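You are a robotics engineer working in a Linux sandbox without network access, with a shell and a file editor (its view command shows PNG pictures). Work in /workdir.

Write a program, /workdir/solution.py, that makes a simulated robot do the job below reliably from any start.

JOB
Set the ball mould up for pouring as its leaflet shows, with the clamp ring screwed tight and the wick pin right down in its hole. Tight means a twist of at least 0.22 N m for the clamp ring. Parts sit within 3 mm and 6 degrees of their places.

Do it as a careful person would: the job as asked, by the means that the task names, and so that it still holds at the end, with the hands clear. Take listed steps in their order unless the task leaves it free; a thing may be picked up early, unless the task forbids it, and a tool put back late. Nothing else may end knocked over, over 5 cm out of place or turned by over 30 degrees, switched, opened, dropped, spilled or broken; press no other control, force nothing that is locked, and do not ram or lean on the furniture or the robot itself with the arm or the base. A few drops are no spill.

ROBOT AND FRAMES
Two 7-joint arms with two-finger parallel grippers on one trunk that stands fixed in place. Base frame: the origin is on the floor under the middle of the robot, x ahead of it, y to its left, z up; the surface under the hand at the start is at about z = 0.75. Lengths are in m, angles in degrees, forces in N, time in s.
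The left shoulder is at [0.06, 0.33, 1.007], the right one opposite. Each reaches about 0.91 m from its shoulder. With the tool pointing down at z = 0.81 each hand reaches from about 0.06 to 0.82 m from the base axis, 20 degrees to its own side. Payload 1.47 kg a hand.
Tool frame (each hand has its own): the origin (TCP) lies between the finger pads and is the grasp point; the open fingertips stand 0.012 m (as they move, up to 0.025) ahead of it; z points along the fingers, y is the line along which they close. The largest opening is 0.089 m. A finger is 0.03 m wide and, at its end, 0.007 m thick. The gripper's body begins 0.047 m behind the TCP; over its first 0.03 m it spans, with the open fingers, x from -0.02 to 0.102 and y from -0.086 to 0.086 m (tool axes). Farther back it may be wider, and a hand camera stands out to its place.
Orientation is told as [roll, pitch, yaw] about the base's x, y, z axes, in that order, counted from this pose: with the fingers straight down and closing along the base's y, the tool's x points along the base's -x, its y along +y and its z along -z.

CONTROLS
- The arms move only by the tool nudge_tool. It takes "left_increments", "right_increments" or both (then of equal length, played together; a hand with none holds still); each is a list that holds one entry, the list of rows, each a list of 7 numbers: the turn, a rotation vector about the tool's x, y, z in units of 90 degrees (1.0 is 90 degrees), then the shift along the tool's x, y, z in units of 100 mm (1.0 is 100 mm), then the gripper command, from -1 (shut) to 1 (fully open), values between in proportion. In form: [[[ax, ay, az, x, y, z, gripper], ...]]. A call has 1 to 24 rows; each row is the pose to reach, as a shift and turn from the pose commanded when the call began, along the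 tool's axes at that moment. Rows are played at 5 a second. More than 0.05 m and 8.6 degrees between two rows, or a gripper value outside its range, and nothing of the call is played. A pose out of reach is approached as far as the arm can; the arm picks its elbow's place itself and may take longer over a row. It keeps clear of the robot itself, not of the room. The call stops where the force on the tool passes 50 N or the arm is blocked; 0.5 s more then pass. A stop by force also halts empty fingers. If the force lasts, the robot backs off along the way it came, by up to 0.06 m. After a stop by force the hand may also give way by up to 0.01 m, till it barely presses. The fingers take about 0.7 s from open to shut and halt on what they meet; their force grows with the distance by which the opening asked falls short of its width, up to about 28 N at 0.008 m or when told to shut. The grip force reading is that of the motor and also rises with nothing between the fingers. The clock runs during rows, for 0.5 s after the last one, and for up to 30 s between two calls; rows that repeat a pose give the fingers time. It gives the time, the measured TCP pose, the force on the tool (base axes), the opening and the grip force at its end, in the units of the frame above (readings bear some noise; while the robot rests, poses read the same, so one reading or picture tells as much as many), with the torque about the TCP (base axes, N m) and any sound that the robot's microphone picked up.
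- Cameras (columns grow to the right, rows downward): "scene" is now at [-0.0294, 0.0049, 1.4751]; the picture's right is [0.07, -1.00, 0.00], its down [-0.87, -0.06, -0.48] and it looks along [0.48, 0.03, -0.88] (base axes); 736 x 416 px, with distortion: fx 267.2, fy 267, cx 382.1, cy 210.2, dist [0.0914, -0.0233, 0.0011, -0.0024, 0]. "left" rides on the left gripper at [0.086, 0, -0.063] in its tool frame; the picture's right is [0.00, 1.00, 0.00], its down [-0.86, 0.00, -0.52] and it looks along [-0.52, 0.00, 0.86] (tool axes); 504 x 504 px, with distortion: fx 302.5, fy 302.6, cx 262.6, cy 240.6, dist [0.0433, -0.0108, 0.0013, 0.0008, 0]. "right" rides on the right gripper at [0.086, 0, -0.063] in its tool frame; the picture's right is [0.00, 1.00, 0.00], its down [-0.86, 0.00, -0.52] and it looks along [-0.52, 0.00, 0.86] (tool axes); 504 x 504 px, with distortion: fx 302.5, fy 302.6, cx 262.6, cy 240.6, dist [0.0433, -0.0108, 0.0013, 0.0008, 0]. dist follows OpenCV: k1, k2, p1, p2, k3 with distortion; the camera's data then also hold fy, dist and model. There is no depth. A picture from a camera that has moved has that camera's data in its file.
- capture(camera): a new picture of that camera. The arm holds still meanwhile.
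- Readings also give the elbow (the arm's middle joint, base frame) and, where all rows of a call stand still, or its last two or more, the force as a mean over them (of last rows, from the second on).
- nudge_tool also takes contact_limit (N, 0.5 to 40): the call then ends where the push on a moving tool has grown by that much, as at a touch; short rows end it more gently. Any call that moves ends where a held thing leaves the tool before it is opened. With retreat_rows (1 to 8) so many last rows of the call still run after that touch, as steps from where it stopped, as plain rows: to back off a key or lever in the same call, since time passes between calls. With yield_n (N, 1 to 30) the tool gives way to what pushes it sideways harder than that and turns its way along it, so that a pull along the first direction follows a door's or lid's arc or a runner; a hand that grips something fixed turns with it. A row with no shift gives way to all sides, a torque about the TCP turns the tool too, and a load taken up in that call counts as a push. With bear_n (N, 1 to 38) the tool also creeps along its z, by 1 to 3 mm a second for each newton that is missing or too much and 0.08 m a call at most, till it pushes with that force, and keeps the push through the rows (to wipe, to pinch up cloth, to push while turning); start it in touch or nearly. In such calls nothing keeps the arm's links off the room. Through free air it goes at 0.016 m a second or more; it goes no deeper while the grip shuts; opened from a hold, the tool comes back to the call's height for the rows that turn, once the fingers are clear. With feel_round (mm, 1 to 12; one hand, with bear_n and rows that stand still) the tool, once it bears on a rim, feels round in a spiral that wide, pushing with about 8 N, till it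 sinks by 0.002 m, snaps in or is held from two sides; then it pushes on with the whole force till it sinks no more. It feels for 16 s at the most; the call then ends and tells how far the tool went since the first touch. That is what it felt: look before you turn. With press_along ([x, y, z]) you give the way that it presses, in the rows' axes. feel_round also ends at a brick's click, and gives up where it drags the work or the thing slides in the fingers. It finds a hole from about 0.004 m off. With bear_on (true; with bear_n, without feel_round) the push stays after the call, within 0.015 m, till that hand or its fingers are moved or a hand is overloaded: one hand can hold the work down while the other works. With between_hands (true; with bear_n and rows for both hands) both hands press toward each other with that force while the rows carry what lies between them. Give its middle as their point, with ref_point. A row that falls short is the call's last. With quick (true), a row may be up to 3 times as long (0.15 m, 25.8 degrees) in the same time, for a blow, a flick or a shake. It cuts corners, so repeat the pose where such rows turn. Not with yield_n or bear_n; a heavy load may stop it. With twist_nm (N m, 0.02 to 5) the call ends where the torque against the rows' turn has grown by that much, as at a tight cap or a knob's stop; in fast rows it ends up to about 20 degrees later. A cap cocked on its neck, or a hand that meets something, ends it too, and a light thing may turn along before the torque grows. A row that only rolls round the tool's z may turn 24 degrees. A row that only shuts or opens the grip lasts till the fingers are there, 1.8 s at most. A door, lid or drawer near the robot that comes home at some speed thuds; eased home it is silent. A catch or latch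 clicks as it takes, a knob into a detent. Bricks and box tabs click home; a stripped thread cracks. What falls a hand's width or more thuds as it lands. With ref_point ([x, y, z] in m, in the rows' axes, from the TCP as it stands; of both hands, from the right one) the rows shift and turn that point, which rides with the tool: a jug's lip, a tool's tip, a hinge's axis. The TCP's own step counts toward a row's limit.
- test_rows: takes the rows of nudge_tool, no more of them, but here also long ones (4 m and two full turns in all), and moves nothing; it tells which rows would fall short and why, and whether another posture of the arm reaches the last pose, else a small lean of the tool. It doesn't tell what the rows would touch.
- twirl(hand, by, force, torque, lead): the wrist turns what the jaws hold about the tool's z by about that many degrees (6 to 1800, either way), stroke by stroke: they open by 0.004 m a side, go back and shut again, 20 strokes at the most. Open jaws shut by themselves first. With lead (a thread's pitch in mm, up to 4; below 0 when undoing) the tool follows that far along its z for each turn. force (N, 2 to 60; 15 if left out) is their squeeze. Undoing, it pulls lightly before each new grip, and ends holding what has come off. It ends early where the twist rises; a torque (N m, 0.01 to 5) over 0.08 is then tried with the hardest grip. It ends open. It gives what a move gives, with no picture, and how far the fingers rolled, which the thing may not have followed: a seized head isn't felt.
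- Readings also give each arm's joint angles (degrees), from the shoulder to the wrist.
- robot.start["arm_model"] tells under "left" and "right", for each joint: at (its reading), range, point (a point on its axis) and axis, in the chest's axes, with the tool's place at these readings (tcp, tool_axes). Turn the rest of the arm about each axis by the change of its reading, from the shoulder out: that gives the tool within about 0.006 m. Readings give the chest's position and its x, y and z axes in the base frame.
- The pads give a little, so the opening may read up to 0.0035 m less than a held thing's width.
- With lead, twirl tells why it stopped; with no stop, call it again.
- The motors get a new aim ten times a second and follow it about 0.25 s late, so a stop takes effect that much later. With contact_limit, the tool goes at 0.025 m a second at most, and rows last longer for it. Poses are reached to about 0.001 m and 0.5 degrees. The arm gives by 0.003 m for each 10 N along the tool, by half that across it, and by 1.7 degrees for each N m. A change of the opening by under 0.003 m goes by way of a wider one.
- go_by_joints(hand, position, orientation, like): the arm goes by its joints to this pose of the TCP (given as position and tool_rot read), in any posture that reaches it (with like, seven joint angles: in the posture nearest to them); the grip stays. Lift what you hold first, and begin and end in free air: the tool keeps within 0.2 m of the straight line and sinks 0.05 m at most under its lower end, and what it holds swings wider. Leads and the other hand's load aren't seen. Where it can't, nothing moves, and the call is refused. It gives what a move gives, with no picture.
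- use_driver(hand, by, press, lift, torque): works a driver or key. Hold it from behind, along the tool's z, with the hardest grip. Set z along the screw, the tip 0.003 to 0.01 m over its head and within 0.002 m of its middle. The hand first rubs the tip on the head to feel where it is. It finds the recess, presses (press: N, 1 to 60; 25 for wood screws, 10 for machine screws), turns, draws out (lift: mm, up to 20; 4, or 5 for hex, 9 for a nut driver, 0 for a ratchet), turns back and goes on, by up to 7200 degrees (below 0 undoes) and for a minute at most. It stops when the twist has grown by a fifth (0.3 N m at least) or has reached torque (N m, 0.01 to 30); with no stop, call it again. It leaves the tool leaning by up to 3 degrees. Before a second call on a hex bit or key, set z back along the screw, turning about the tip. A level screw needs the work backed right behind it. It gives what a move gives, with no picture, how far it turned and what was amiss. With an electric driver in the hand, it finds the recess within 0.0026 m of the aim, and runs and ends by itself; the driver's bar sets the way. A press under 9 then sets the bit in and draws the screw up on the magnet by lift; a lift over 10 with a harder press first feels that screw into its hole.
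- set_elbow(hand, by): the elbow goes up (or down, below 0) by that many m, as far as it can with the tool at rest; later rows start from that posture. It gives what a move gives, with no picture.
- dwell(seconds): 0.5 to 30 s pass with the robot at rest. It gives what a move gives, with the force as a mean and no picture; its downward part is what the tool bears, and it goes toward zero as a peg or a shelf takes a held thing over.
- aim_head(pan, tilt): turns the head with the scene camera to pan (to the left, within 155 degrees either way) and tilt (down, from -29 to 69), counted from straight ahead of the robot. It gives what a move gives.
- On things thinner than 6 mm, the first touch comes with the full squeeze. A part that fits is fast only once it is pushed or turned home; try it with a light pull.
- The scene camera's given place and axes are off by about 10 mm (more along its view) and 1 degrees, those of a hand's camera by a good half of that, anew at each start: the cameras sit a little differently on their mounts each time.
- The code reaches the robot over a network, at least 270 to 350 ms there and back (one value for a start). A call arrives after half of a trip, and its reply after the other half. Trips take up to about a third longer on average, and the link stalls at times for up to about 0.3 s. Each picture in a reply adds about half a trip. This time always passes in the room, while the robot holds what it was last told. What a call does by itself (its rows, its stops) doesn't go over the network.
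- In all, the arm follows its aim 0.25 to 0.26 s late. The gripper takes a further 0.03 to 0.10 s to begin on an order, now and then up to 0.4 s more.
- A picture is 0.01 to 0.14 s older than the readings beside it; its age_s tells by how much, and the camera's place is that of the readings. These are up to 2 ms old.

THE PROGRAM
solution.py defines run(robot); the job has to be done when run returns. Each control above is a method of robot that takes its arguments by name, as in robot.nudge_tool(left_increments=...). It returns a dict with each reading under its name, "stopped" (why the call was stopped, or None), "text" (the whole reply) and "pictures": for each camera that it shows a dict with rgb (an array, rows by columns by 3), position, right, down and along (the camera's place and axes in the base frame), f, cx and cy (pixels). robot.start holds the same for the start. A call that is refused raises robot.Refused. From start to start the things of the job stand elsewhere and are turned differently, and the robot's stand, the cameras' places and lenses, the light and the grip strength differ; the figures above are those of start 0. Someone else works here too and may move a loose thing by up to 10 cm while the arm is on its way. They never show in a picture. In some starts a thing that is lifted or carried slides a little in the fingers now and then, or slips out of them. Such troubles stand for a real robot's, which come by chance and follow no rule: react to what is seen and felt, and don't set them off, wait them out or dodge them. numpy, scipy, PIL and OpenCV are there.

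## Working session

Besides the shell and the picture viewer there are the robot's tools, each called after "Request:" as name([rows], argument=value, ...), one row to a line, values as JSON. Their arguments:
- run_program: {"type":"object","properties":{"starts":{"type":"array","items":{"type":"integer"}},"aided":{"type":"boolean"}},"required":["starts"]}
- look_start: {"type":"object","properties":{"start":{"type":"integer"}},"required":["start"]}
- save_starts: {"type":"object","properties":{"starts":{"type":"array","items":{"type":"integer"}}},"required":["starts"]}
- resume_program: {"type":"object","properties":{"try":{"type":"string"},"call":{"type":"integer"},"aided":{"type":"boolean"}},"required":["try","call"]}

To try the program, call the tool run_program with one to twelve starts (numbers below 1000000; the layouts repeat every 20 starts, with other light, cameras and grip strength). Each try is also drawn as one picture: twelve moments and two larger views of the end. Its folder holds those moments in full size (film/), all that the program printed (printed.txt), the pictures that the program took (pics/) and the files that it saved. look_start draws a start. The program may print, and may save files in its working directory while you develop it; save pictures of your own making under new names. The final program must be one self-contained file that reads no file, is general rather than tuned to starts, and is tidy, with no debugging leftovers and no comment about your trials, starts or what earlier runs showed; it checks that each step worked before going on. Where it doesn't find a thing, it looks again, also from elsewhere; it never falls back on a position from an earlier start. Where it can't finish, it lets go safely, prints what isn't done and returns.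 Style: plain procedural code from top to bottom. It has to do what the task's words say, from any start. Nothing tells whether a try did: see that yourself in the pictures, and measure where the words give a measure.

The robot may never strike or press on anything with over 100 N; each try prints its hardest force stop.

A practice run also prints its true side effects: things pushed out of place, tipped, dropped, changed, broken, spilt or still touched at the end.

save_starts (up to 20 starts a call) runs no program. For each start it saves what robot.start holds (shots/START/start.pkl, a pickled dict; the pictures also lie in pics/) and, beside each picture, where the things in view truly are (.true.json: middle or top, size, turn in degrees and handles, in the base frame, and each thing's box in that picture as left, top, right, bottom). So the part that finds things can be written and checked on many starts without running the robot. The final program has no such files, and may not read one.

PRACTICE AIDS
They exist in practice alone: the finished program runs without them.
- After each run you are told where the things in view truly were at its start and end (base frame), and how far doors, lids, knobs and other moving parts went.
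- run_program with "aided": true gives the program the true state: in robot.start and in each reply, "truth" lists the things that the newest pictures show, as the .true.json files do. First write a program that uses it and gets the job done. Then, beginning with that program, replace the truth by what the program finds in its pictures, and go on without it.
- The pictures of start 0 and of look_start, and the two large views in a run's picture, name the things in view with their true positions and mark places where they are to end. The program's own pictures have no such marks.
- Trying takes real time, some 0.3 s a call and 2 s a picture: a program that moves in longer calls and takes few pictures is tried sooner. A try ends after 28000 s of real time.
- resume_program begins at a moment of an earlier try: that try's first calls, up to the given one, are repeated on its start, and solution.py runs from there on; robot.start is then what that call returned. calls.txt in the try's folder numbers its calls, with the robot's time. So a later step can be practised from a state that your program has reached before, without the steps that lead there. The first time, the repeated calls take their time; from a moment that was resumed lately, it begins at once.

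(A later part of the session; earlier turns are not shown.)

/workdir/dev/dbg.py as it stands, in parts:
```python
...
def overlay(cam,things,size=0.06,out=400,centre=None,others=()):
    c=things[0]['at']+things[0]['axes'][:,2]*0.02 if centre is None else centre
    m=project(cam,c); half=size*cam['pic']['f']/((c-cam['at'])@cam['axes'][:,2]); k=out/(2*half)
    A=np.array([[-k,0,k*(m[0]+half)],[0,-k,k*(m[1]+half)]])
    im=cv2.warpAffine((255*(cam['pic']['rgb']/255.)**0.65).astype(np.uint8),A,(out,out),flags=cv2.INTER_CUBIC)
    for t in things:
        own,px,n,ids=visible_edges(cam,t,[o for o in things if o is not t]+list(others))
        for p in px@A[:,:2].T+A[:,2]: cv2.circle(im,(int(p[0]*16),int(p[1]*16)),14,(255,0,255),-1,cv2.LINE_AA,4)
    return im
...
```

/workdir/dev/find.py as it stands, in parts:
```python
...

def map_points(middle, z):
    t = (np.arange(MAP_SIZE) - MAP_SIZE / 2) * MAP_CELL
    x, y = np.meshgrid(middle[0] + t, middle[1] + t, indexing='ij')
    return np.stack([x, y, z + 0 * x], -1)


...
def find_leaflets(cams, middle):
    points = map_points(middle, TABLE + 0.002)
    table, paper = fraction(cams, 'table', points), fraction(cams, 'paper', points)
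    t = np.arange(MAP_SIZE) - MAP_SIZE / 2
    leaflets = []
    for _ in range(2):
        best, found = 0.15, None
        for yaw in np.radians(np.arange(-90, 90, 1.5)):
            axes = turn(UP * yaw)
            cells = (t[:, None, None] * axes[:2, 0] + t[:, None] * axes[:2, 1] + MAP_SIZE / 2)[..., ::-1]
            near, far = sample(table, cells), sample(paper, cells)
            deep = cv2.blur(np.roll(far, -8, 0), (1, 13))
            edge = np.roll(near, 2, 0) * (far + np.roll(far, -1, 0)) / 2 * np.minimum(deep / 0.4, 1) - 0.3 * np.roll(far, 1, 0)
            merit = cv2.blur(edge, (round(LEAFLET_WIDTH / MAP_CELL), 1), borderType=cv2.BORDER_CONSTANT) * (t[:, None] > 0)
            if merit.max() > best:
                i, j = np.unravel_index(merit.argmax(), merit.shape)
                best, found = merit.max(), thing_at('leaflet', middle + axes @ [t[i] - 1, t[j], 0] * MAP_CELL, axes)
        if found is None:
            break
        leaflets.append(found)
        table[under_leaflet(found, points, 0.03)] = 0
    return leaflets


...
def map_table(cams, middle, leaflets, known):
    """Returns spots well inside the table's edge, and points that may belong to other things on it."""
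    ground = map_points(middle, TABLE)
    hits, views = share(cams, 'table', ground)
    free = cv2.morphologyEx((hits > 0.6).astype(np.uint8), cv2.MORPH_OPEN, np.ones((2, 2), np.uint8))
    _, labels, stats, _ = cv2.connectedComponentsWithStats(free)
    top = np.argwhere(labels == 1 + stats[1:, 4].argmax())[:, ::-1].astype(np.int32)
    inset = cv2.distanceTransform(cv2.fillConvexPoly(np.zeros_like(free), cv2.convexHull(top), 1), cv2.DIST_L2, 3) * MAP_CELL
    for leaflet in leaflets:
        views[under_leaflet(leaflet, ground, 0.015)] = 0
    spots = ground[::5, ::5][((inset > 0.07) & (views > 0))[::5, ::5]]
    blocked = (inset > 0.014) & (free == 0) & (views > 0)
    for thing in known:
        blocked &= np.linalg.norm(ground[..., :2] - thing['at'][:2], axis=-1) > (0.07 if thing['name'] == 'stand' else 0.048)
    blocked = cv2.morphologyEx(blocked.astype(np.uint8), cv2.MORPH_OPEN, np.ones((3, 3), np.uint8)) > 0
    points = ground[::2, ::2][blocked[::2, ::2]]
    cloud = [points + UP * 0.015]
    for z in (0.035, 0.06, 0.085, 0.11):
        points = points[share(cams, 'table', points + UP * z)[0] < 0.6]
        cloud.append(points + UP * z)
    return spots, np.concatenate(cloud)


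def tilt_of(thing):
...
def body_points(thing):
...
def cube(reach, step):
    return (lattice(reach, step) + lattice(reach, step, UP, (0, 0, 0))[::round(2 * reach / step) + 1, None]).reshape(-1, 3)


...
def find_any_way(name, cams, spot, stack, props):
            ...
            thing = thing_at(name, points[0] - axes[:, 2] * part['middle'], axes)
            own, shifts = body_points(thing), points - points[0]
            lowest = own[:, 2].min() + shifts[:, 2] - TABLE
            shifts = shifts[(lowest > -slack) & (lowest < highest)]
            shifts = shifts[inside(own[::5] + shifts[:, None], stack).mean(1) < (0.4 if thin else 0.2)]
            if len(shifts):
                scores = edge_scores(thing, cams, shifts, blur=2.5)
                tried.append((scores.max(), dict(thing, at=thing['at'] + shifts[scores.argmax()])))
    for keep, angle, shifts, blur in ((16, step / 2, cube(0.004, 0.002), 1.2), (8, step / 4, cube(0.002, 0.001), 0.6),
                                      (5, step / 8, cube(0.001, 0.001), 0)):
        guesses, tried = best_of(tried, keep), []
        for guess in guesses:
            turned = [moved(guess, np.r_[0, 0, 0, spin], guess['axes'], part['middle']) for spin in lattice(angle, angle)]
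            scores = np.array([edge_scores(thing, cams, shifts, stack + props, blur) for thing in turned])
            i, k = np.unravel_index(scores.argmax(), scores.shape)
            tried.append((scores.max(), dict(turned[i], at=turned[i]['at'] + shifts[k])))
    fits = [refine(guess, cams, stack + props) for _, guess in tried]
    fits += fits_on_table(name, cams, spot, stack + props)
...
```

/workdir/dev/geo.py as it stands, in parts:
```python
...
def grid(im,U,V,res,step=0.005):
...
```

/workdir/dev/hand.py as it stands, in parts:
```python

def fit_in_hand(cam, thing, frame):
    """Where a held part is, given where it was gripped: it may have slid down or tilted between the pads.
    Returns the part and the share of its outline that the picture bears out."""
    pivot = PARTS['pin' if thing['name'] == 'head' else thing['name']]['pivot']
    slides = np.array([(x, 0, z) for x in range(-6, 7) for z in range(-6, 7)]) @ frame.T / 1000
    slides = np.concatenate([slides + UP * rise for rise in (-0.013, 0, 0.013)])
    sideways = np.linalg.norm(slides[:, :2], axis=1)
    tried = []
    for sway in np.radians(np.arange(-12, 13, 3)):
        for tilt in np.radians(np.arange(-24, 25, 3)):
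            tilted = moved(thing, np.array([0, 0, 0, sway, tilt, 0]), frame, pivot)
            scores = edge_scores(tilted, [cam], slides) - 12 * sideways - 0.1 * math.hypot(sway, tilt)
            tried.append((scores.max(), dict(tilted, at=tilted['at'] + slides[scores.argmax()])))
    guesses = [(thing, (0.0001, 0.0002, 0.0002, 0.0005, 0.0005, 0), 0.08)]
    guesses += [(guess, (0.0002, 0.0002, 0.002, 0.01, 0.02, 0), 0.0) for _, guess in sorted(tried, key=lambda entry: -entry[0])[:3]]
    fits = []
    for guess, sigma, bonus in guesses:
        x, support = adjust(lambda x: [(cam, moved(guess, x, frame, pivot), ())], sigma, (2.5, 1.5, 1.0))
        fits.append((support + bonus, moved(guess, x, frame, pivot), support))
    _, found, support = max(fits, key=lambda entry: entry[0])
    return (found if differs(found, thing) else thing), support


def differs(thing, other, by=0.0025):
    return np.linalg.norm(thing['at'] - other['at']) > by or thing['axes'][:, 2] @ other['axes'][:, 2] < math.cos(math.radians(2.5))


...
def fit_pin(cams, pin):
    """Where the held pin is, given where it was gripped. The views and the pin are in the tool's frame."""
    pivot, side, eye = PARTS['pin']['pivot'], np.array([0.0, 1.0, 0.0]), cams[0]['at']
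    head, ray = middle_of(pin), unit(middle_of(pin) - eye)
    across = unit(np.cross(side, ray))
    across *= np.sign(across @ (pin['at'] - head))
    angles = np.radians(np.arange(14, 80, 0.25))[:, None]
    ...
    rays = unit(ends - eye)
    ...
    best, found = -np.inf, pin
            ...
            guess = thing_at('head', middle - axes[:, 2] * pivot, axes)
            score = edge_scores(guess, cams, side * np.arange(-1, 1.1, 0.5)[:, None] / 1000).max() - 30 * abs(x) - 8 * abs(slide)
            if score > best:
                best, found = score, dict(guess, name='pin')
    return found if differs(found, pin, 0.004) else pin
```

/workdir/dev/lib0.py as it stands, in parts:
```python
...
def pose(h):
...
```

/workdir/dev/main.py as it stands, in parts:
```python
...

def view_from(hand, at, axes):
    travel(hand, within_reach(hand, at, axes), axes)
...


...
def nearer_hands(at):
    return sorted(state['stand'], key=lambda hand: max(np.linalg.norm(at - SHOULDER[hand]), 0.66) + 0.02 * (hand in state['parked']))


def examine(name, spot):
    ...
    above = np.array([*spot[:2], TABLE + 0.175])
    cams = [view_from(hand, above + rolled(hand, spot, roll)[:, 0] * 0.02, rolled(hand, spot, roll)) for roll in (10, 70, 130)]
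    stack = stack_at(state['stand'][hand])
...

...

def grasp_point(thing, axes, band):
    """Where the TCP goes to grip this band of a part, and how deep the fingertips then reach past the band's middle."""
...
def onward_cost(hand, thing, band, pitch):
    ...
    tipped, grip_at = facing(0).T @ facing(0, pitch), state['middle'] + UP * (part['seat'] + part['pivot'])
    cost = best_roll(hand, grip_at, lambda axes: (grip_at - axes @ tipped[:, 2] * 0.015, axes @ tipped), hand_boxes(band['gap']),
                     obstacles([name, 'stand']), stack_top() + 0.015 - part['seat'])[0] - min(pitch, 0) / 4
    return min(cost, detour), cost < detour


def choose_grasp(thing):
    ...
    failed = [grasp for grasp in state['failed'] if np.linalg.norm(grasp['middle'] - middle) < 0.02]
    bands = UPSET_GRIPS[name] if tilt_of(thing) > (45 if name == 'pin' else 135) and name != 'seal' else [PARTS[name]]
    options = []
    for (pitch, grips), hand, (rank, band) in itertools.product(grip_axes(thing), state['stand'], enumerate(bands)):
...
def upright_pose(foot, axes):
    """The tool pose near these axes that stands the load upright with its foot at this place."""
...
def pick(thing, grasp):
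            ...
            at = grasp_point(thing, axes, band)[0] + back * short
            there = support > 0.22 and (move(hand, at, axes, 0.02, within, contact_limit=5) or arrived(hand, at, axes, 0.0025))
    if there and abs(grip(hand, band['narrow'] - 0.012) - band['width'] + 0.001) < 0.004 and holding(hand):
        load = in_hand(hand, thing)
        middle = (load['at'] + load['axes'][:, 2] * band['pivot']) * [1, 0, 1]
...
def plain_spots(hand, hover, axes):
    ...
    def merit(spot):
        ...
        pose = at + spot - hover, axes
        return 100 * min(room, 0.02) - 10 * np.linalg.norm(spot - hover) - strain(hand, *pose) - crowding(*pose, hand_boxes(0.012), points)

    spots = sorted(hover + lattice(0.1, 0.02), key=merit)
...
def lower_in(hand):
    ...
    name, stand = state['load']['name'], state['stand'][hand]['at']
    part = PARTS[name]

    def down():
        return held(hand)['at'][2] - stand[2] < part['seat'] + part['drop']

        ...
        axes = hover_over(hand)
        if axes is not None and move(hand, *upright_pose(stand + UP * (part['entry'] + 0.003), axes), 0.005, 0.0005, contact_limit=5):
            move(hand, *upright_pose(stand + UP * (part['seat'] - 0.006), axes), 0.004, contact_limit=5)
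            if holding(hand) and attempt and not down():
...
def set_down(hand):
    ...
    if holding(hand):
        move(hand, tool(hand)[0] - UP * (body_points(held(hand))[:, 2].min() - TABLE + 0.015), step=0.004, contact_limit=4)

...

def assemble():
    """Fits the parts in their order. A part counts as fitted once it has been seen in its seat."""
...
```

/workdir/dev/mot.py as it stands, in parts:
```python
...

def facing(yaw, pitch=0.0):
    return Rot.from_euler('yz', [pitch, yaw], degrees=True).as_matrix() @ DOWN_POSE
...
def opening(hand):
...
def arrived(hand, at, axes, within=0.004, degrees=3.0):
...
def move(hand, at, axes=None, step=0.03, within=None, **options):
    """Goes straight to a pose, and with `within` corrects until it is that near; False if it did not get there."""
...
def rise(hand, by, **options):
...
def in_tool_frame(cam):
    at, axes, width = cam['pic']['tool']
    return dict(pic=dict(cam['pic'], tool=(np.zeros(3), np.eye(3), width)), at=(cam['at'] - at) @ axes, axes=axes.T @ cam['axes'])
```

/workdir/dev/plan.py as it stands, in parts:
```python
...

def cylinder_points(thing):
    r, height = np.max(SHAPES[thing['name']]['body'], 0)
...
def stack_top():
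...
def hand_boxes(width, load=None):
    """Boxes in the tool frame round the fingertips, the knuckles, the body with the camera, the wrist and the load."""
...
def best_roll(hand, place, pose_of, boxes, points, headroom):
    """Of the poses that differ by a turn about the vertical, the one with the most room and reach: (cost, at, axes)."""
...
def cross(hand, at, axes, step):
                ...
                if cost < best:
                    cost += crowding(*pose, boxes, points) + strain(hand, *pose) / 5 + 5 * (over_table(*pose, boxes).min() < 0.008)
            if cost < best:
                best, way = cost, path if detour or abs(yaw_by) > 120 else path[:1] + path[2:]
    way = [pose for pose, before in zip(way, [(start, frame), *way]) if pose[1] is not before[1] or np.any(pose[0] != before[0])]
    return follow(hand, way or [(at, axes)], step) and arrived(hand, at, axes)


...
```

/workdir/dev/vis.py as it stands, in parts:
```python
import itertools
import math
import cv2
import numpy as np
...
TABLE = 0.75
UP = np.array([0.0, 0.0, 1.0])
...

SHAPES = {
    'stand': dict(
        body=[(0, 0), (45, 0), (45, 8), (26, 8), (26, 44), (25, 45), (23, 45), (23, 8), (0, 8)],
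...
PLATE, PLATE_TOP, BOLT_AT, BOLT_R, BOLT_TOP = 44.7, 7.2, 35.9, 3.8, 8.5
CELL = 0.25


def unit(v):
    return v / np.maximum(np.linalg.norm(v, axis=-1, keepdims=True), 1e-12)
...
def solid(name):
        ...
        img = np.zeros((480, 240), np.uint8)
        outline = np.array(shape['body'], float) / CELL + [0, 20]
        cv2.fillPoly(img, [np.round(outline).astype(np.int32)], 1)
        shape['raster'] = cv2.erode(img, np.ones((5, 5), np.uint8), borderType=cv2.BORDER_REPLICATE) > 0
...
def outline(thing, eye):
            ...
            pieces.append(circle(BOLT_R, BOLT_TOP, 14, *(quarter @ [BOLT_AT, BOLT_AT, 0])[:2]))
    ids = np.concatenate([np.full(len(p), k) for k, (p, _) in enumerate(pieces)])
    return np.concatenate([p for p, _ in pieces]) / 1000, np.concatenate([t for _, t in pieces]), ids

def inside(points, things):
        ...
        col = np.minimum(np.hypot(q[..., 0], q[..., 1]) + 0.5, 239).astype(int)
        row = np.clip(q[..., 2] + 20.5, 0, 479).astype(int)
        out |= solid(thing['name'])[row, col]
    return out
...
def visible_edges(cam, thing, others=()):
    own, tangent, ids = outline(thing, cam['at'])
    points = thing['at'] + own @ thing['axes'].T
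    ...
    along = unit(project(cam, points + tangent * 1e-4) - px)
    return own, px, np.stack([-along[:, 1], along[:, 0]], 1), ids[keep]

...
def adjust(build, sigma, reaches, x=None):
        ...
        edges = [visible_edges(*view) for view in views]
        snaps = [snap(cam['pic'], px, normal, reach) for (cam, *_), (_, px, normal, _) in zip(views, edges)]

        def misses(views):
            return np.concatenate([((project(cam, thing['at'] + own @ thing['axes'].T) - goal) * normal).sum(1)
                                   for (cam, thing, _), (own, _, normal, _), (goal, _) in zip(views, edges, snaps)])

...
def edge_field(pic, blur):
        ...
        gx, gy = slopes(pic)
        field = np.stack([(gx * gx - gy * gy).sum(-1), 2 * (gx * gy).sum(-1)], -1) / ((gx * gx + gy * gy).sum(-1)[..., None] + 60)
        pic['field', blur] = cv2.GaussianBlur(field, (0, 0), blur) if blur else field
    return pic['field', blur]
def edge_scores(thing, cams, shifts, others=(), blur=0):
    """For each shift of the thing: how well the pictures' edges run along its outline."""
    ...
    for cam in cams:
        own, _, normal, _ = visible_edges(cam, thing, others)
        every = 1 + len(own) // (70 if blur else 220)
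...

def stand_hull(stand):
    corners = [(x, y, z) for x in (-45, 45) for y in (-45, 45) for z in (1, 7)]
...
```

```bash
cd /workdir/dev; mkdir -p old/v13; cp vis.py find.py hand.py mot.py plan.py main.py dev.py old/v13/; python3 - <<'E'
import re
def doc(s, name, text):
    m=re.search(r'^def %s\(.*?\):\n'%name, s, re.M|re.S)
    assert m, name
    rest=s[m.end():]
    if rest.lstrip().startswith('"""'):
        k=rest.index('"""', rest.index('"""')+3)+4
        rest=rest[k:]
    return s[:m.end()]+'    """'+text+'"""\n'+rest
def rep(s,a,b):
    assert s.count(a)==1,(s.count(a),a)
    return s.replace(a,b)
def head(t): return '# '+('---- '+t+' ').ljust(110,'-')+'\n\n'

s=open('vis.py').read()
s=rep(s,'import itertools\nimport math\nimport cv2','''"""Sets the ball mould up for pouring: lower half into the stand, seal, upper half, clamp ring tight, wick pin.

The parts are found by fitting their outlines to the hand cameras' pictures. Each is looked at before it is gripped,
in the fingers and in its seat; one that has moved, slid or fallen is found again and fitted anew.

A thing is a dict of name, at (the middle of its foot) and axes (columns, z along its axis). A view (cam) is a dict
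of pic, at and axes. Lengths are in m, in the base frame, unless told otherwise.
"""
import itertools
import math

import cv2''')
s=rep(s,"\nSHAPES = {","""
# Round shapes, as radius and height over the foot in mm: the body's section, its sharp rims and its straight walls.
# The head is the pin's head alone; the rest carries the seal and the block carries the pin.
SHAPES = {""")
s=rep(s,"CELL = 0.25\n","CELL = 0.25\n@@PARTS@@")
s=rep(s,"def unit(v):",head('Geometry and pictures')+"def unit(v):")
for n,t in dict(
 solid="The shape's section as a mask over height and radius, a little inside its surface.",
 camera="The view of a picture, corrected by the shift and turn with which the camera sits on its mount.",
 project="The pixels at which the view shows these points.",
 sample="The image's values at these pixels.",
 slopes="The picture's gradients in each colour, evened out for brightness.",
 contrast="How sharply the picture changes at these pixels along these directions.",
 circle="Points and tangents round a level circle.",
 outline="Points and tangents, in the thing's own frame, on the rims and walls that outline it from this eye.",
 inside="Which points lie within any of the things.",
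 hidden="Which points the things hide from this eye.",
 behind_fingers="Which points the gripper hides from its own camera.",
 visible_edges="The outline's visible points in the thing's own frame, with their pixels and their normals in the picture.",
 snap="For each pixel the best edge within reach along its normal, and how clear that edge is.",
 moved="The thing shifted by x[:3] and turned by x[3:] along this frame's axes, about the point at this height on its axis.",
 adjust="""Finds the x for which the outlines of build(x), a list of (view, thing, other things), lie on the pictures' edges.
    Sigma tells how freely each entry may change. Returns x and its support: the share of the outlines that found an edge.""",
 lattice="Shifts on a square grid.",
 locate="Finds a thing that may be this far to the side of where it is taken to be; returns it with its support.",
 colour="The mask of a kind of colour, judged against the green table so that the light's tint does not matter.",
 stand_hull="Points that span the stand's silhouette.",
 calibrate="""Fits the camera's mount and the stand together, first to the blue silhouettes and then to the edges.
    Returns the mount, the stand and the support, or None.""").items(): s=doc(s,n,t)
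s=rep(s,"""    ids = np.concatenate([np.full(len(p), k) for k, (p, _) in enumerate(pieces)])
    return np.concatenate([p for p, _ in pieces]) / 1000, np.concatenate([t for _, t in pieces]), ids""","""    return np.concatenate([p for p, _ in pieces]) / 1000, np.concatenate([t for _, t in pieces])""")
s=rep(s,"own, tangent, ids = outline","own, tangent = outline")
s=rep(s,"along[:, 0]], 1), ids[keep]","along[:, 0]], 1)")
s=rep(s,"(_, px, normal, _) in zip","(_, px, normal) in zip")
s=rep(s,"(own, _, normal, _), (goal, _)","(own, _, normal), (goal, _)")
s=rep(s,"own, _, normal, _ = visible_edges","own, _, normal = visible_edges")
s=rep(s,"""        field = np.stack([(gx * gx - gy * gy).sum(-1), 2 * (gx * gy).sum(-1)], -1) / ((gx * gx + gy * gy).sum(-1)[..., None] + 60)
""","""        xx, xy, yy = (gx * gx).sum(-1), (gx * gy).sum(-1), (gy * gy).sum(-1)
        field = np.stack([xx - yy, 2 * xy], -1) / (xx + yy + 60)[..., None]
""")
s=rep(s,"""        row = np.clip(q[..., 2] + 20.5, 0, 479).astype(int)
        out |= solid(thing['name'])[row, col]""","""        level = np.clip(q[..., 2] + 20.5, 0, 479).astype(int)
        out |= solid(thing['name'])[level, col]""")
s=rep(s,"""        outline = np.array(shape['body'], float) / CELL + [0, 20]
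        cv2.fillPoly(img, [np.round(outline)""","""        section = np.array(shape['body'], float) / CELL + [0, 20]
        cv2.fillPoly(img, [np.round(section)""")
s=rep(s,"def stand_hull",head('Finding the stand, the leaflets and the parts')+"def stand_hull")

f=open('find.py').read()
f=f[f.index('def map_points'):]
parts='''
# Looks: the colour, patches (radius and height in mm) that show it, the middle and the radii (blob) of the coloured area,
# the holder, the heights at which the foot rests, and the tilt at which the part lies on its side.
# Grip: the width, the narrowest hold, the gap between the open fingers, and the heights over the foot of the fingertips
# (hold) and of the gripped band (pivot).
# Fit: the foot's height over the table where it meets its guide (entry) and where it sits (seat), and how far above the
# seat the fingers may have to let go (drop).
PARTS = {
    'lower': dict(title='lower mould half', height=0.041,
                  colour='metal', patches=[(8, 30), (15, 38), (21, 40)], middle=0.03, blob=(0.022,), rests=[0.0], lies=79,
                  width=0.052, narrow=0.044, gap=0.074, hold=0.014, pivot=0.026,
                  entry=0.045, seat=0.023, drop=0.0115),
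    'seal': dict(title='seal', height=0.005, holder='rest',
                 colour='red', patches=[(24.3, 4)], middle=0.004, blob=(0.028, 0.02), rests=[0.018, 0.0], lies=90,
                 width=0.052, narrow=0.052, gap=0.074, hold=-0.007, pivot=0.0025,
                 entry=0.064, seat=0.053, drop=0.0105),
    'upper': dict(title='upper mould half', height=0.048,
                  colour='metal', patches=[(24, 8), (13, 47), (9, 40)], middle=0.022, blob=(0.022,), rests=[0.0], lies=105.5,
                  width=0.030, narrow=0.030, gap=0.052, hold=0.029, pivot=0.047,
                  entry=0.064, seat=0.058, drop=0.002),
    'ring': dict(title='clamp ring', height=0.035,
                 colour='black', patches=[(26, 33), (28, 25)], middle=0.025, blob=(0.031, 0.018), rests=[0.0], lies=90,
                 width=0.060, narrow=0.060, gap=0.082, hold=0.014, pivot=0.024,
                 entry=0.067, seat=0.0425, drop=0.002),
    'pin': dict(title='wick pin', height=0.098, holder='block',
                colour='yellow', patches=[(3, 87), (3, 94)], middle=0.09, blob=(0.005,), rests=[0.008], lies=87,
                width=0.012, narrow=0.012, gap=0.034, hold=0.081, pivot=0.09,
                entry=0.06, seat=0.027, drop=0.01),
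}
ORDER = ('lower', 'seal', 'upper', 'ring', 'pin')
TORQUE = 0.35
RING_DOWN = 0.036  # height of the ring's foot once it is screwed down

# Grips for parts that are upside down, and for the lying pin: by its head, shifted toward its top, or else by its shaft.
UPSET_GRIPS = {
    'lower': [dict(width=0.044, narrow=0.044, gap=0.066, hold=-0.006, pivot=0.004)],
    'upper': [dict(width=0.052, narrow=0.052, gap=0.074, hold=-0.006, pivot=0.004)],
    'ring': [dict(width=0.060, narrow=0.060, gap=0.082, hold=-0.001, pivot=0.009)],
    'pin': [dict(width=0.012, narrow=0.012, gap=0.022, hold=0.08, pivot=0.09, shift=0.005),
            dict(width=0.012, narrow=0.012, gap=0.022, hold=0.08, pivot=0.09, shift=0.012),
            dict(width=0.003, narrow=0.003, gap=0.013, hold=0.052, pivot=0.062),
            dict(width=0.003, narrow=0.003, gap=0.013, hold=0.03, pivot=0.04)],
}

LEAFLET_WIDTH, LEAFLET_HEIGHT, LEAFLET_LEAN = 0.42, 0.265, math.radians(20)
MAP_CELL, MAP_SIZE = 0.004, 240
SURE = 0.42  # least merit of a fit that counts as the part

SIDE = {'left': 1, 'right': -1}
SHOULDER = {hand: np.array([0.06, 0.33 * side, 1.007]) for hand, side in SIDE.items()}
ARM, WRIST, WRIST_OFFSET = 0.649, 0.247, 0.076
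READY_JOINTS = (28, 5, 0, 100, 0, 85, -150)
OPEN = 0.089
CAMERA_AT = np.array([0.086, 0.0, -0.063])
CAMERA_AXES = np.array([[0, 1, 0], [-0.8552, 0, -0.5182], [-0.5182, 0, 0.8552]]).T

# Views round the stand for the left hand, mirrored for the right: (dx, dy, pitch) and (yaw, pitch, dx, dy, z).
SURVEY_VIEWS = ((-0.17, 0.13, 17), (-0.03, 0.13, 5))
CALIBRATION_VIEWS = ((20, -20, -0.08, 0.0, 0.91), (-40, 10, -0.02, -0.04, 0.90), (-40, -15, 0.0, 0.08, 0.90),
                     (95, 0, -0.07, 0.03, 0.90), (95, -20, 0.01, -0.05, 0.91))

state = {}
'''
s=s.replace('@@PARTS@@',parts)
open('vis.py','w').write(s)
f='\n\n'+f
for n,t in dict(
 map_points="A level grid of points round the middle.",
 fraction="For each point: the fraction of its views that see this colour there.",
 disc="A kernel that averages the map over a disc or a ring.",
 spot_stand="Roughly where the head's view shows a blue thing of the stand's size on the table, or None.",
 find_leaflets="The leaflets beyond the middle, each by the straight edge on which its paper stands on the table.",
 leaflet_points="Points on the leaflet's face.",
 holder="A list of the holder that the part stands on, if it does.",
 best_views="The views that show a point best: unhidden, from near and from above.",
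 best_of="The guesses with the highest scores.",
 cube="Shifts on a cubic grid.").items(): f=doc(f,n,t)
f=rep(f,'''            edge = np.roll(near, 2, 0) * (far + np.roll(far, -1, 0)) / 2 * np.minimum(deep / 0.4, 1) - 0.3 * np.roll(far, 1, 0)
            merit = cv2.blur(edge, (round(LEAFLET_WIDTH / MAP_CELL), 1), borderType=cv2.BORDER_CONSTANT) * (t[:, None] > 0)
''','''            edge = np.roll(near, 2, 0) * (far + np.roll(far, -1, 0)) / 2 * np.minimum(deep / 0.4, 1)
            edge -= 0.3 * np.roll(far, 1, 0)
            merit = cv2.blur(edge, (round(LEAFLET_WIDTH / MAP_CELL), 1), borderType=cv2.BORDER_CONSTANT) * (t[:, None] > 0)
''')
f=rep(f,'''    inset = cv2.distanceTransform(cv2.fillConvexPoly(np.zeros_like(free), cv2.convexHull(top), 1), cv2.DIST_L2, 3) * MAP_CELL
''','''    hull = cv2.fillConvexPoly(np.zeros_like(free), cv2.convexHull(top), 1)
    inset = cv2.distanceTransform(hull, cv2.DIST_L2, 3) * MAP_CELL
''')
f=rep(f,'''        blocked &= np.linalg.norm(ground[..., :2] - thing['at'][:2], axis=-1) > (0.07 if thing['name'] == 'stand' else 0.048)
''','''        radius = 0.07 if thing['name'] == 'stand' else 0.048
        blocked &= np.linalg.norm(ground[..., :2] - thing['at'][:2], axis=-1) > radius
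''')
f=rep(f,'''    return (lattice(reach, step) + lattice(reach, step, UP, (0, 0, 0))[::round(2 * reach / step) + 1, None]).reshape(-1, 3)
''','''    heights = np.arange(-reach, reach + step / 2, step)
    return (lattice(reach, step) + heights[:, None, None] * UP).reshape(-1, 3)
''')
f=rep(f,'''    for keep, angle, shifts, blur in ((16, step / 2, cube(0.004, 0.002), 1.2), (8, step / 4, cube(0.002, 0.001), 0.6),
                                      (5, step / 8, cube(0.001, 0.001), 0)):''','''    for keep, angle, shifts, blur in ((16, step / 2, cube(0.004, 0.002), 1.2), (8, step / 4, cube(0.002, 0.001), 0.6),
                                      (5, step / 8, cube(0.001, 0.001), 0)):''')
open('find.py','w').write(f)

h=open('hand.py').read()
h=rep(h,'def fit_in_hand',head('Seeing a part in the fingers')+'def fit_in_hand')
h=rep(h,"it may have slid down or tilted","it may have slid or tilted")
h=rep(h,'''    guesses += [(guess, (0.0002, 0.0002, 0.002, 0.01, 0.02, 0), 0.0) for _, guess in sorted(tried, key=lambda entry: -entry[0])[:3]]''','''    guesses += [(guess, (0.0002, 0.0002, 0.002, 0.01, 0.02, 0), 0.0) for guess in best_of(tried, 3)]''')
h=rep(h,'''    return np.linalg.norm(thing['at'] - other['at']) > by or thing['axes'][:, 2] @ other['axes'][:, 2] < math.cos(math.radians(2.5))''','''    tilted = thing['axes'][:, 2] @ other['axes'][:, 2] < math.cos(math.radians(2.5))
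    return tilted or np.linalg.norm(thing['at'] - other['at']) > by''')
h=rep(h,"for rise in (-0.013, 0, 0.013)","for height in (-0.013, 0, 0.013)").replace("UP * rise for","UP * height for")
h=rep(h,'''            score = edge_scores(guess, cams, side * np.arange(-1, 1.1, 0.5)[:, None] / 1000).max() - 30 * abs(x) - 8 * abs(slide)
''','''            score = edge_scores(guess, cams, side * np.arange(-1, 1.1, 0.5)[:, None] / 1000).max()
            score -= 30 * abs(x) + 8 * abs(slide)
''')
h=doc(h,'fit_pin',"""Where the held pin is, given where it was gripped; the views and the pin are in the tool's frame.
    The end of the shaft gives the line of sight to the tip, and the head's outline gives the rest.""")
open('hand.py','w').write(h)

m=open('mot.py').read()
m='\n\n'+head('Working the hands')+m[m.index('def facing'):]
for n,t in dict(
 facing="Tool axes at this yaw and pitch from straight down.",
 tip_ahead="How far the fingertips stand ahead of the TCP at this opening.",
 tool="The TCP's place and the tool's axes, in agreement with the place of the hand's camera.",
 poses_along="Poses at short steps along a path.",
 row="A row of nudge_tool, from a turn in degrees and a shift in m, that keeps the hand's grip.",
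 play="Plays the rows; False if something stopped them.",
 grip="Sets the fingers to this width; returns the opening that they reach.",
 look="A new view from the hand's camera.").items(): m=doc(m,n,t)
m=rep(m,'''    return dict(pic=dict(cam['pic'], tool=(np.zeros(3), np.eye(3), width)), at=(cam['at'] - at) @ axes, axes=axes.T @ cam['axes'])''','''    pic = dict(cam['pic'], tool=(np.zeros(3), np.eye(3), width))
    return dict(pic=pic, at=(cam['at'] - at) @ axes, axes=axes.T @ cam['axes'])''')
open('mot.py','w').write(m)

p=open('plan.py').read()
p='\n\n'+head('Keeping clear and within reach')+p[p.index('def cylinder_points'):]
for n,t in dict(
 cylinder_points="Points that fill the cylinder round a thing.",
 obstacles="Points on all that is known to be on the table, but for the things named.",
 over_table="The height of each box over the table.",
 clearance="The least distance from the boxes to the points, and from the gripper's body and the wrist to the table.",
 crowding="The cost of a pose for being near to things.",
 overreach="How far a pose lies beyond the arm's reach.",
 strain="The cost of a pose for being too far from the shoulder or too near to it.",
 heading="The bearing of a place from the shoulder.",
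 rolled="Tool axes over a place with the wrist at this roll.",
 park="Takes the hand up and aside, out of the other's way.",
 take_turn="Parks the other hand and brings this one out.").items(): p=doc(p,n,t)
p=rep(p,'''                    cost += crowding(*pose, boxes, points) + strain(hand, *pose) / 5 + 5 * (over_table(*pose, boxes).min() < 0.008)
''','''                    low = over_table(*pose, boxes).min() < 0.008
                    cost += crowding(*pose, boxes, points) + strain(hand, *pose) / 5 + 5 * low
''')
p=rep(p,'''    way = [pose for pose, before in zip(way, [(start, frame), *way]) if pose[1] is not before[1] or np.any(pose[0] != before[0])]
''','''    way = [pose for pose, before in zip(way, [(start, frame), *way])
           if pose[1] is not before[1] or np.any(pose[0] != before[0])]
''')
open('plan.py','w').write(p)

a=open('main.py').read()
a='\n\n'+head('Looking round')+a[a.index('def view_from'):]
a=rep(a,'def grasp_point',head('Gripping and fitting')+'def grasp_point')
a=rep(a,'def assemble',head('The job')+'def assemble')
for n,t in dict(
 view_down="A view with the camera at this place.",
 find_stand="Finds the stand and the leaflets roughly with the head's camera.",
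 seated="Whether a part sits upright in its place in the stand; the ring may be anywhere on its thread.",
 nearer_hands="The hands, the one that reaches this place better first.",
 search="Looks for a part until it is found, at the most twice round.",
 held="Where the load is now.",
 in_hand="A thing in the tool's frame.",
 holding="Whether something keeps the fingers from the width asked for.",
 head_upright="Whether the held pin is still upright; one that has missed the funnel is pushed aslant in the fingers.").items(): a=doc(a,n,t)
a=rep(a,'''    return sorted(state['stand'], key=lambda hand: max(np.linalg.norm(at - SHOULDER[hand]), 0.66) + 0.02 * (hand in state['parked']))''','''    return sorted(state['stand'],
                  key=lambda hand: max(np.linalg.norm(at - SHOULDER[hand]), 0.66) + 0.02 * (hand in state['parked']))''')
a=rep(a,'''    cams = [view_from(hand, above + rolled(hand, spot, roll)[:, 0] * 0.02, rolled(hand, spot, roll)) for roll in (10, 70, 130)]''','''    sides = [rolled(hand, spot, roll) for roll in (10, 70, 130)]
    cams = [view_from(hand, above + axes[:, 0] * 0.02, axes) for axes in sides]''')
a=rep(a,'''    cost = best_roll(hand, grip_at, lambda axes: (grip_at - axes @ tipped[:, 2] * 0.015, axes @ tipped), hand_boxes(band['gap']),
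                     obstacles([name, 'stand']), stack_top() + 0.015 - part['seat'])[0] - min(pitch, 0) / 4
''','''    cost = best_roll(hand, grip_at, lambda axes: (grip_at - axes @ tipped[:, 2] * 0.015, axes @ tipped),
                     hand_boxes(band['gap']), obstacles([name, 'stand']), stack_top() + 0.015 - part['seat'])[0]
    cost -= min(pitch, 0) / 4
''')
a=rep(a,'''    bands = UPSET_GRIPS[name] if tilt_of(thing) > (45 if name == 'pin' else 135) and name != 'seal' else [PARTS[name]]
''','''    upset = name in UPSET_GRIPS and tilt_of(thing) > (45 if name == 'pin' else 135)
    bands = UPSET_GRIPS[name] if upset else [PARTS[name]]
''')
a=rep(a,'''            there = support > 0.22 and (move(hand, at, axes, 0.02, within, contact_limit=5) or arrived(hand, at, axes, 0.0025))
''','''            there = support > 0.22 and (move(hand, at, axes, 0.02, within, contact_limit=5)
                                        or arrived(hand, at, axes, 0.0025))
''')
a=rep(a,'''        return 100 * min(room, 0.02) - 10 * np.linalg.norm(spot - hover) - strain(hand, *pose) - crowding(*pose, hand_boxes(0.012), points)
''','''        cost = 10 * np.linalg.norm(spot - hover) + strain(hand, *pose) + crowding(*pose, hand_boxes(0.012), points)
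        return 100 * min(room, 0.02) - cost
''')
a=rep(a,'''    part = PARTS[name]

    def down():''','''    part = PARTS[name]
    entry, below_seat = stand + UP * (part['entry'] + 0.003), stand + UP * (part['seat'] - 0.006)

    def down():''')
a=rep(a,"upright_pose(stand + UP * (part['entry'] + 0.003), axes)","upright_pose(entry, axes)")
a=rep(a,"upright_pose(stand + UP * (part['seat'] - 0.006), axes)","upright_pose(below_seat, axes)")
a=rep(a,'''        move(hand, tool(hand)[0] - UP * (body_points(held(hand))[:, 2].min() - TABLE + 0.015), step=0.004, contact_limit=4)''','''        rise(hand, TABLE - 0.015 - body_points(held(hand))[:, 2].min(), step=0.004, contact_limit=4)''')
a=doc(a,'drag','Draws a part that lies too close to something into the open: the shut fingers roll it, or hook the flat seal.')
a=doc(a,'assemble',"""Fits the parts in their order. A part counts as fitted once it has been seen in its seat; the ring, once it has also
    been twisted tight and seen down. If a part leaves the fingers or is put aside, the one under it is looked at again.""")
open('main.py','w').write(a)
d=open('dbg.py').read().replace("own,px,n,ids=","own,px,n="); open('dbg.py','w').write(d)
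E
cat vis.py find.py hand.py mot.py plan.py main.py > final.py; python3 -m pyflakes final.py; awk 'length>126{print FNR": "length}' final.py; wc final.py; sed -n 1,125p final.py
```

```text
 1626 10444 79322 final.py
"""Sets the ball mould up for pouring: lower half into the stand, seal, upper half, clamp ring tight, wick pin.

The parts are found by fitting their outlines to the hand cameras' pictures. Each is looked at before it is gripped,
in the fingers and in its seat; one that has moved, slid or fallen is found again and fitted anew.

A thing is a dict of name, at (the middle of its foot) and axes (columns, z along its axis). A view (cam) is a dict
of pic, at and axes. Lengths are in m, in the base frame, unless told otherwise.
"""
import itertools
import math

import cv2
import numpy as np
from scipy.optimize import least_squares
from scipy.spatial.transform import Rotation as Rot

TABLE = 0.75
UP = np.array([0.0, 0.0, 1.0])
DOWN_POSE = np.diag([-1.0, 1.0, -1.0])

# Round shapes, as radius and height over the foot in mm: the body's section, its sharp rims and its straight walls.
# The head is the pin's head alone; the rest carries the seal and the block carries the pin.
SHAPES = {
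    'stand': dict(
        body=[(0, 0), (45, 0), (45, 8), (26, 8), (26, 44), (25, 45), (23, 45), (23, 8), (0, 8)],
        rims=[(22.95, 44.9), (25.8, 8)],
        walls=[(25.8, 10, 25.8, 42)]),
    'lower': dict(
        body=[(0, 0), (20.5, 0), (22, 1.5), (22, 22), (26, 22), (26, 30), (22, 30), (22, 40), (21, 41),
              (19.3, 41), (17, 31), (10, 24), (0, 21)],
        rims=[(19.3, 40.7), (22.1, 39.9), (26.05, 29.9), (22.05, 29.9), (26, 21.8), (21.9, 1.5), (3.2, 21.4)],
        walls=[(26, 23, 26, 29), (22, 3, 22, 20), (22, 31, 22, 39)]),
    'seal': dict(
        body=[(22.6, 0), (26, 0), (26, 5), (22.6, 5)],
        rims=[(25.95, 4.9), (22.6, 4.7), (25.9, 0.1), (22.6, 0)],
        walls=[(25.9, 1, 25.9, 4)]),
    'upper': dict(
        body=[(0, 0), (26, 0), (26, 8.5), (22, 8.5), (20.5, 15), (16.5, 22), (11.2, 26), (11.2, 41), (15, 48),
              (12.3, 48), (7.5, 40), (7.5, 20), (0, 20)],
        rims=[(15.05, 47.7), (12.35, 47.7), (26.1, 8.5), (22.2, 8.5), (26.05, -0.2), (11.3, 25.5)],
        walls=[(26, 1, 26, 7), (11.2, 27, 11.2, 40), (11.8, 42, 14.6, 47)]),
    'ring': dict(
        body=[(26.4, 0), (29.5, 0), (29.5, 35), (23, 35), (23, 32), (26.4, 32)],
        rims=[(23.05, 34.9), (29.25, 34.8), (29.3, 0), (26.4, 0.7)],
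        walls=[(29.7, 2, 29.7, 33)]),
    'pin': dict(
        body=[(0, 0), (1.5, 0), (1.5, 82), (6, 82), (6, 98), (0, 98)],
        rims=[(5.8, 96.9), (5.8, 82.7)],
        walls=[(5.85, 84, 5.85, 96), (1.45, 2, 1.45, 80)]),
    'head': dict(
        body=[(0, 82), (6, 82), (6, 98), (0, 98)],
        rims=[(5.8, 96.9), (5.8, 82.7)],
        walls=[(5.85, 84, 5.85, 96)]),
    'rest': dict(
        body=[(0, 0), (32, 0), (32, 7.5), (24, 7.5), (24, 18), (20, 18), (20, 21.5), (0, 21.5)],
        rims=[(31.75, 7.4), (31.9, 0), (19.7, 21.4)], walls=[]),
    'block': dict(body=[(0, 0), (28, 0), (28, 34), (0, 34)], rims=[], walls=[]),
}
PLATE, PLATE_TOP, BOLT_AT, BOLT_R, BOLT_TOP = 44.7, 7.2, 35.9, 3.8, 8.5
CELL = 0.25

# Looks: the colour, patches (radius and height in mm) that show it, the middle and the radii (blob) of the coloured area,
# the holder, the heights at which the foot rests, and the tilt at which the part lies on its side.
# Grip: the width, the narrowest hold, the gap between the open fingers, and the heights over the foot of the fingertips
# (hold) and of the gripped band (pivot).
# Fit: the foot's height over the table where it meets its guide (entry) and where it sits (seat), and how far above the
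# seat the fingers may have to let go (drop).
PARTS = {
    'lower': dict(title='lower mould half', height=0.041,
                  colour='metal', patches=[(8, 30), (15, 38), (21, 40)], middle=0.03, blob=(0.022,), rests=[0.0], lies=79,
                  width=0.052, narrow=0.044, gap=0.074, hold=0.014, pivot=0.026,
                  entry=0.045, seat=0.023, drop=0.0115),
    'seal': dict(title='seal', height=0.005, holder='rest',
                 colour='red', patches=[(24.3, 4)], middle=0.004, blob=(0.028, 0.02), rests=[0.018, 0.0], lies=90,
                 width=0.052, narrow=0.052, gap=0.074, hold=-0.007, pivot=0.0025,
                 entry=0.064, seat=0.053, drop=0.0105),
    'upper': dict(title='upper mould half', height=0.048,
                  colour='metal', patches=[(24, 8), (13, 47), (9, 40)], middle=0.022, blob=(0.022,), rests=[0.0], lies=105.5,
                  width=0.030, narrow=0.030, gap=0.052, hold=0.029, pivot=0.047,
                  entry=0.064, seat=0.058, drop=0.002),
    'ring': dict(title='clamp ring', height=0.035,
                 colour='black', patches=[(26, 33), (28, 25)], middle=0.025, blob=(0.031, 0.018), rests=[0.0], lies=90,
                 width=0.060, narrow=0.060, gap=0.082, hold=0.014, pivot=0.024,
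                 entry=0.067, seat=0.0425, drop=0.002),
    'pin': dict(title='wick pin', height=0.098, holder='block',
                colour='yellow', patches=[(3, 87), (3, 94)], middle=0.09, blob=(0.005,), rests=[0.008], lies=87,
                width=0.012, narrow=0.012, gap=0.034, hold=0.081, pivot=0.09,
                entry=0.06, seat=0.027, drop=0.01),
}
ORDER = ('lower', 'seal', 'upper', 'ring', 'pin')
TORQUE = 0.35
RING_DOWN = 0.036  # height of the ring's foot once it is screwed down

# Grips for parts that are upside down, and for the lying pin: by its head, shifted toward its top, or else by its shaft.
UPSET_GRIPS = {
    'lower': [dict(width=0.044, narrow=0.044, gap=0.066, hold=-0.006, pivot=0.004)],
    'upper': [dict(width=0.052, narrow=0.052, gap=0.074, hold=-0.006, pivot=0.004)],
    'ring': [dict(width=0.060, narrow=0.060, gap=0.082, hold=-0.001, pivot=0.009)],
    'pin': [dict(width=0.012, narrow=0.012, gap=0.022, hold=0.08, pivot=0.09, shift=0.005),
            dict(width=0.012, narrow=0.012, gap=0.022, hold=0.08, pivot=0.09, shift=0.012),
            dict(width=0.003, narrow=0.003, gap=0.013, hold=0.052, pivot=0.062),
            dict(width=0.003, narrow=0.003, gap=0.013, hold=0.03, pivot=0.04)],
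}

LEAFLET_WIDTH, LEAFLET_HEIGHT, LEAFLET_LEAN = 0.42, 0.265, math.radians(20)
MAP_CELL, MAP_SIZE = 0.004, 240
SURE = 0.42  # least merit of a fit that counts as the part

SIDE = {'left': 1, 'right': -1}
SHOULDER = {hand: np.array([0.06, 0.33 * side, 1.007]) for hand, side in SIDE.items()}
ARM, WRIST, WRIST_OFFSET = 0.649, 0.247, 0.076
READY_JOINTS = (28, 5, 0, 100, 0, 85, -150)
OPEN = 0.089
CAMERA_AT = np.array([0.086, 0.0, -0.063])
CAMERA_AXES = np.array([[0, 1, 0], [-0.8552, 0, -0.5182], [-0.5182, 0, 0.8552]]).T

# Views round the stand for the left hand, mirrored for the right: (dx, dy, pitch) and (yaw, pitch, dx, dy, z).
SURVEY_VIEWS = ((-0.17, 0.13, 17), (-0.03, 0.13, 5))
CALIBRATION_VIEWS = ((20, -20, -0.08, 0.0, 0.91), (-40, 10, -0.02, -0.04, 0.90), (-40, -15, 0.0, 0.08, 0.90),
                     (95, 0, -0.07, 0.03, 0.90), (95, -20, 0.01, -0.05, 0.91))

state = {}
# ---- Geometry and pictures -----------------------------------------------------------------------------------
python3.13: No module named pyflakes
```

```bash
cd /workdir/dev; ls; wc -l vis.py find.py hand.py mot.py plan.py main.py dev.py; cat mk.sh; cat sm.sh
```

```text
a1.py
ba.py
c1.py
c2.py
c3.py
c4.py
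c5.py
c6.py
c7.py
dbg.py
dbgrun.py
dev.py
e1.py
e2.py
e3.py
e4.py
final.py
find.py
g1.py
geo.py
h1.py
h2.py
hand.py
lib0.py
m1.py
main.py
mk.sh
mont.py
mot.py
mounts.pkl
old
p1.py
p2.py
p3.py
plan.py
r1.py
re1.py
show.py
sm.sh
t1.py
t2.py
t3.py
t4.py
t5.py
t6.py
t7.py
t8.py
tq.py
tr1.py
vis.py
  435 vis.py
  300 find.py
   72 hand.py
  117 mot.py
  186 plan.py
  516 main.py
  101 dev.py
 1727 total
cd /workdir/dev; cat vis.py find.py hand.py mot.py plan.py main.py dev.py $1 > ../solution.py; python3 -c "import ast;ast.parse(open(\"../solution.py\").read())"; python3 -m pyflakes ../solution.py 2>/dev/null | head
# summary of a run: sm.sh 015
for d in ../runs/$1_*; do echo "== $d"; grep -h "DRAG\|DROP\|GRASP\|FAILED\|SET DOWN\|examine\|REFUSED\|left the tool" $d/trace.txt | python3 -c "
import sys,re
L=[l.rstrip() for l in sys.stdin]
prev=False
for l in L:
    if 'GRASP' in l and l.endswith('True') and re.search(r'\[ *-?[0-2]\.\d? +-?[0-2]\.\d? ',l): continue
    if 'LOWER_IN FAILED' in l and prev: prev=False; continue
    prev='DROP' in l
    if 'examine' in l and 'NONE' in l: continue
    if 'cross' in l and 'left the' not in l: continue
    if 'examine' in l:
        m=re.search(r'c\[(.*?)\] tilt (\S+) TRUE \[(.*?)\] tilt (\S+)',l)
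        if m:
            import math
            a=list(map(float,m[1].split())); b=list(map(float,m[3].split())); e=math.dist(a,b)
            s=list(map(float,re.search(r'examine \[(.*?)\]',l)[1].split()))
            if e<3 and float(m[2])<4 and math.dist(s,a[:2])<4 and a[2]>790: continue
            l=l.split('examine')[0]+'found %s err %.0f tilt %s/%s at %s'%(l.split('] ')[1].split()[0],e,m[2],m[4],[int(v) for v in b])
    print(re.sub(r' +',' ',re.sub(r' #\d+','',l))[:110])
" | head -${2:-22}; tail -3 $d/printed.txt; done
```

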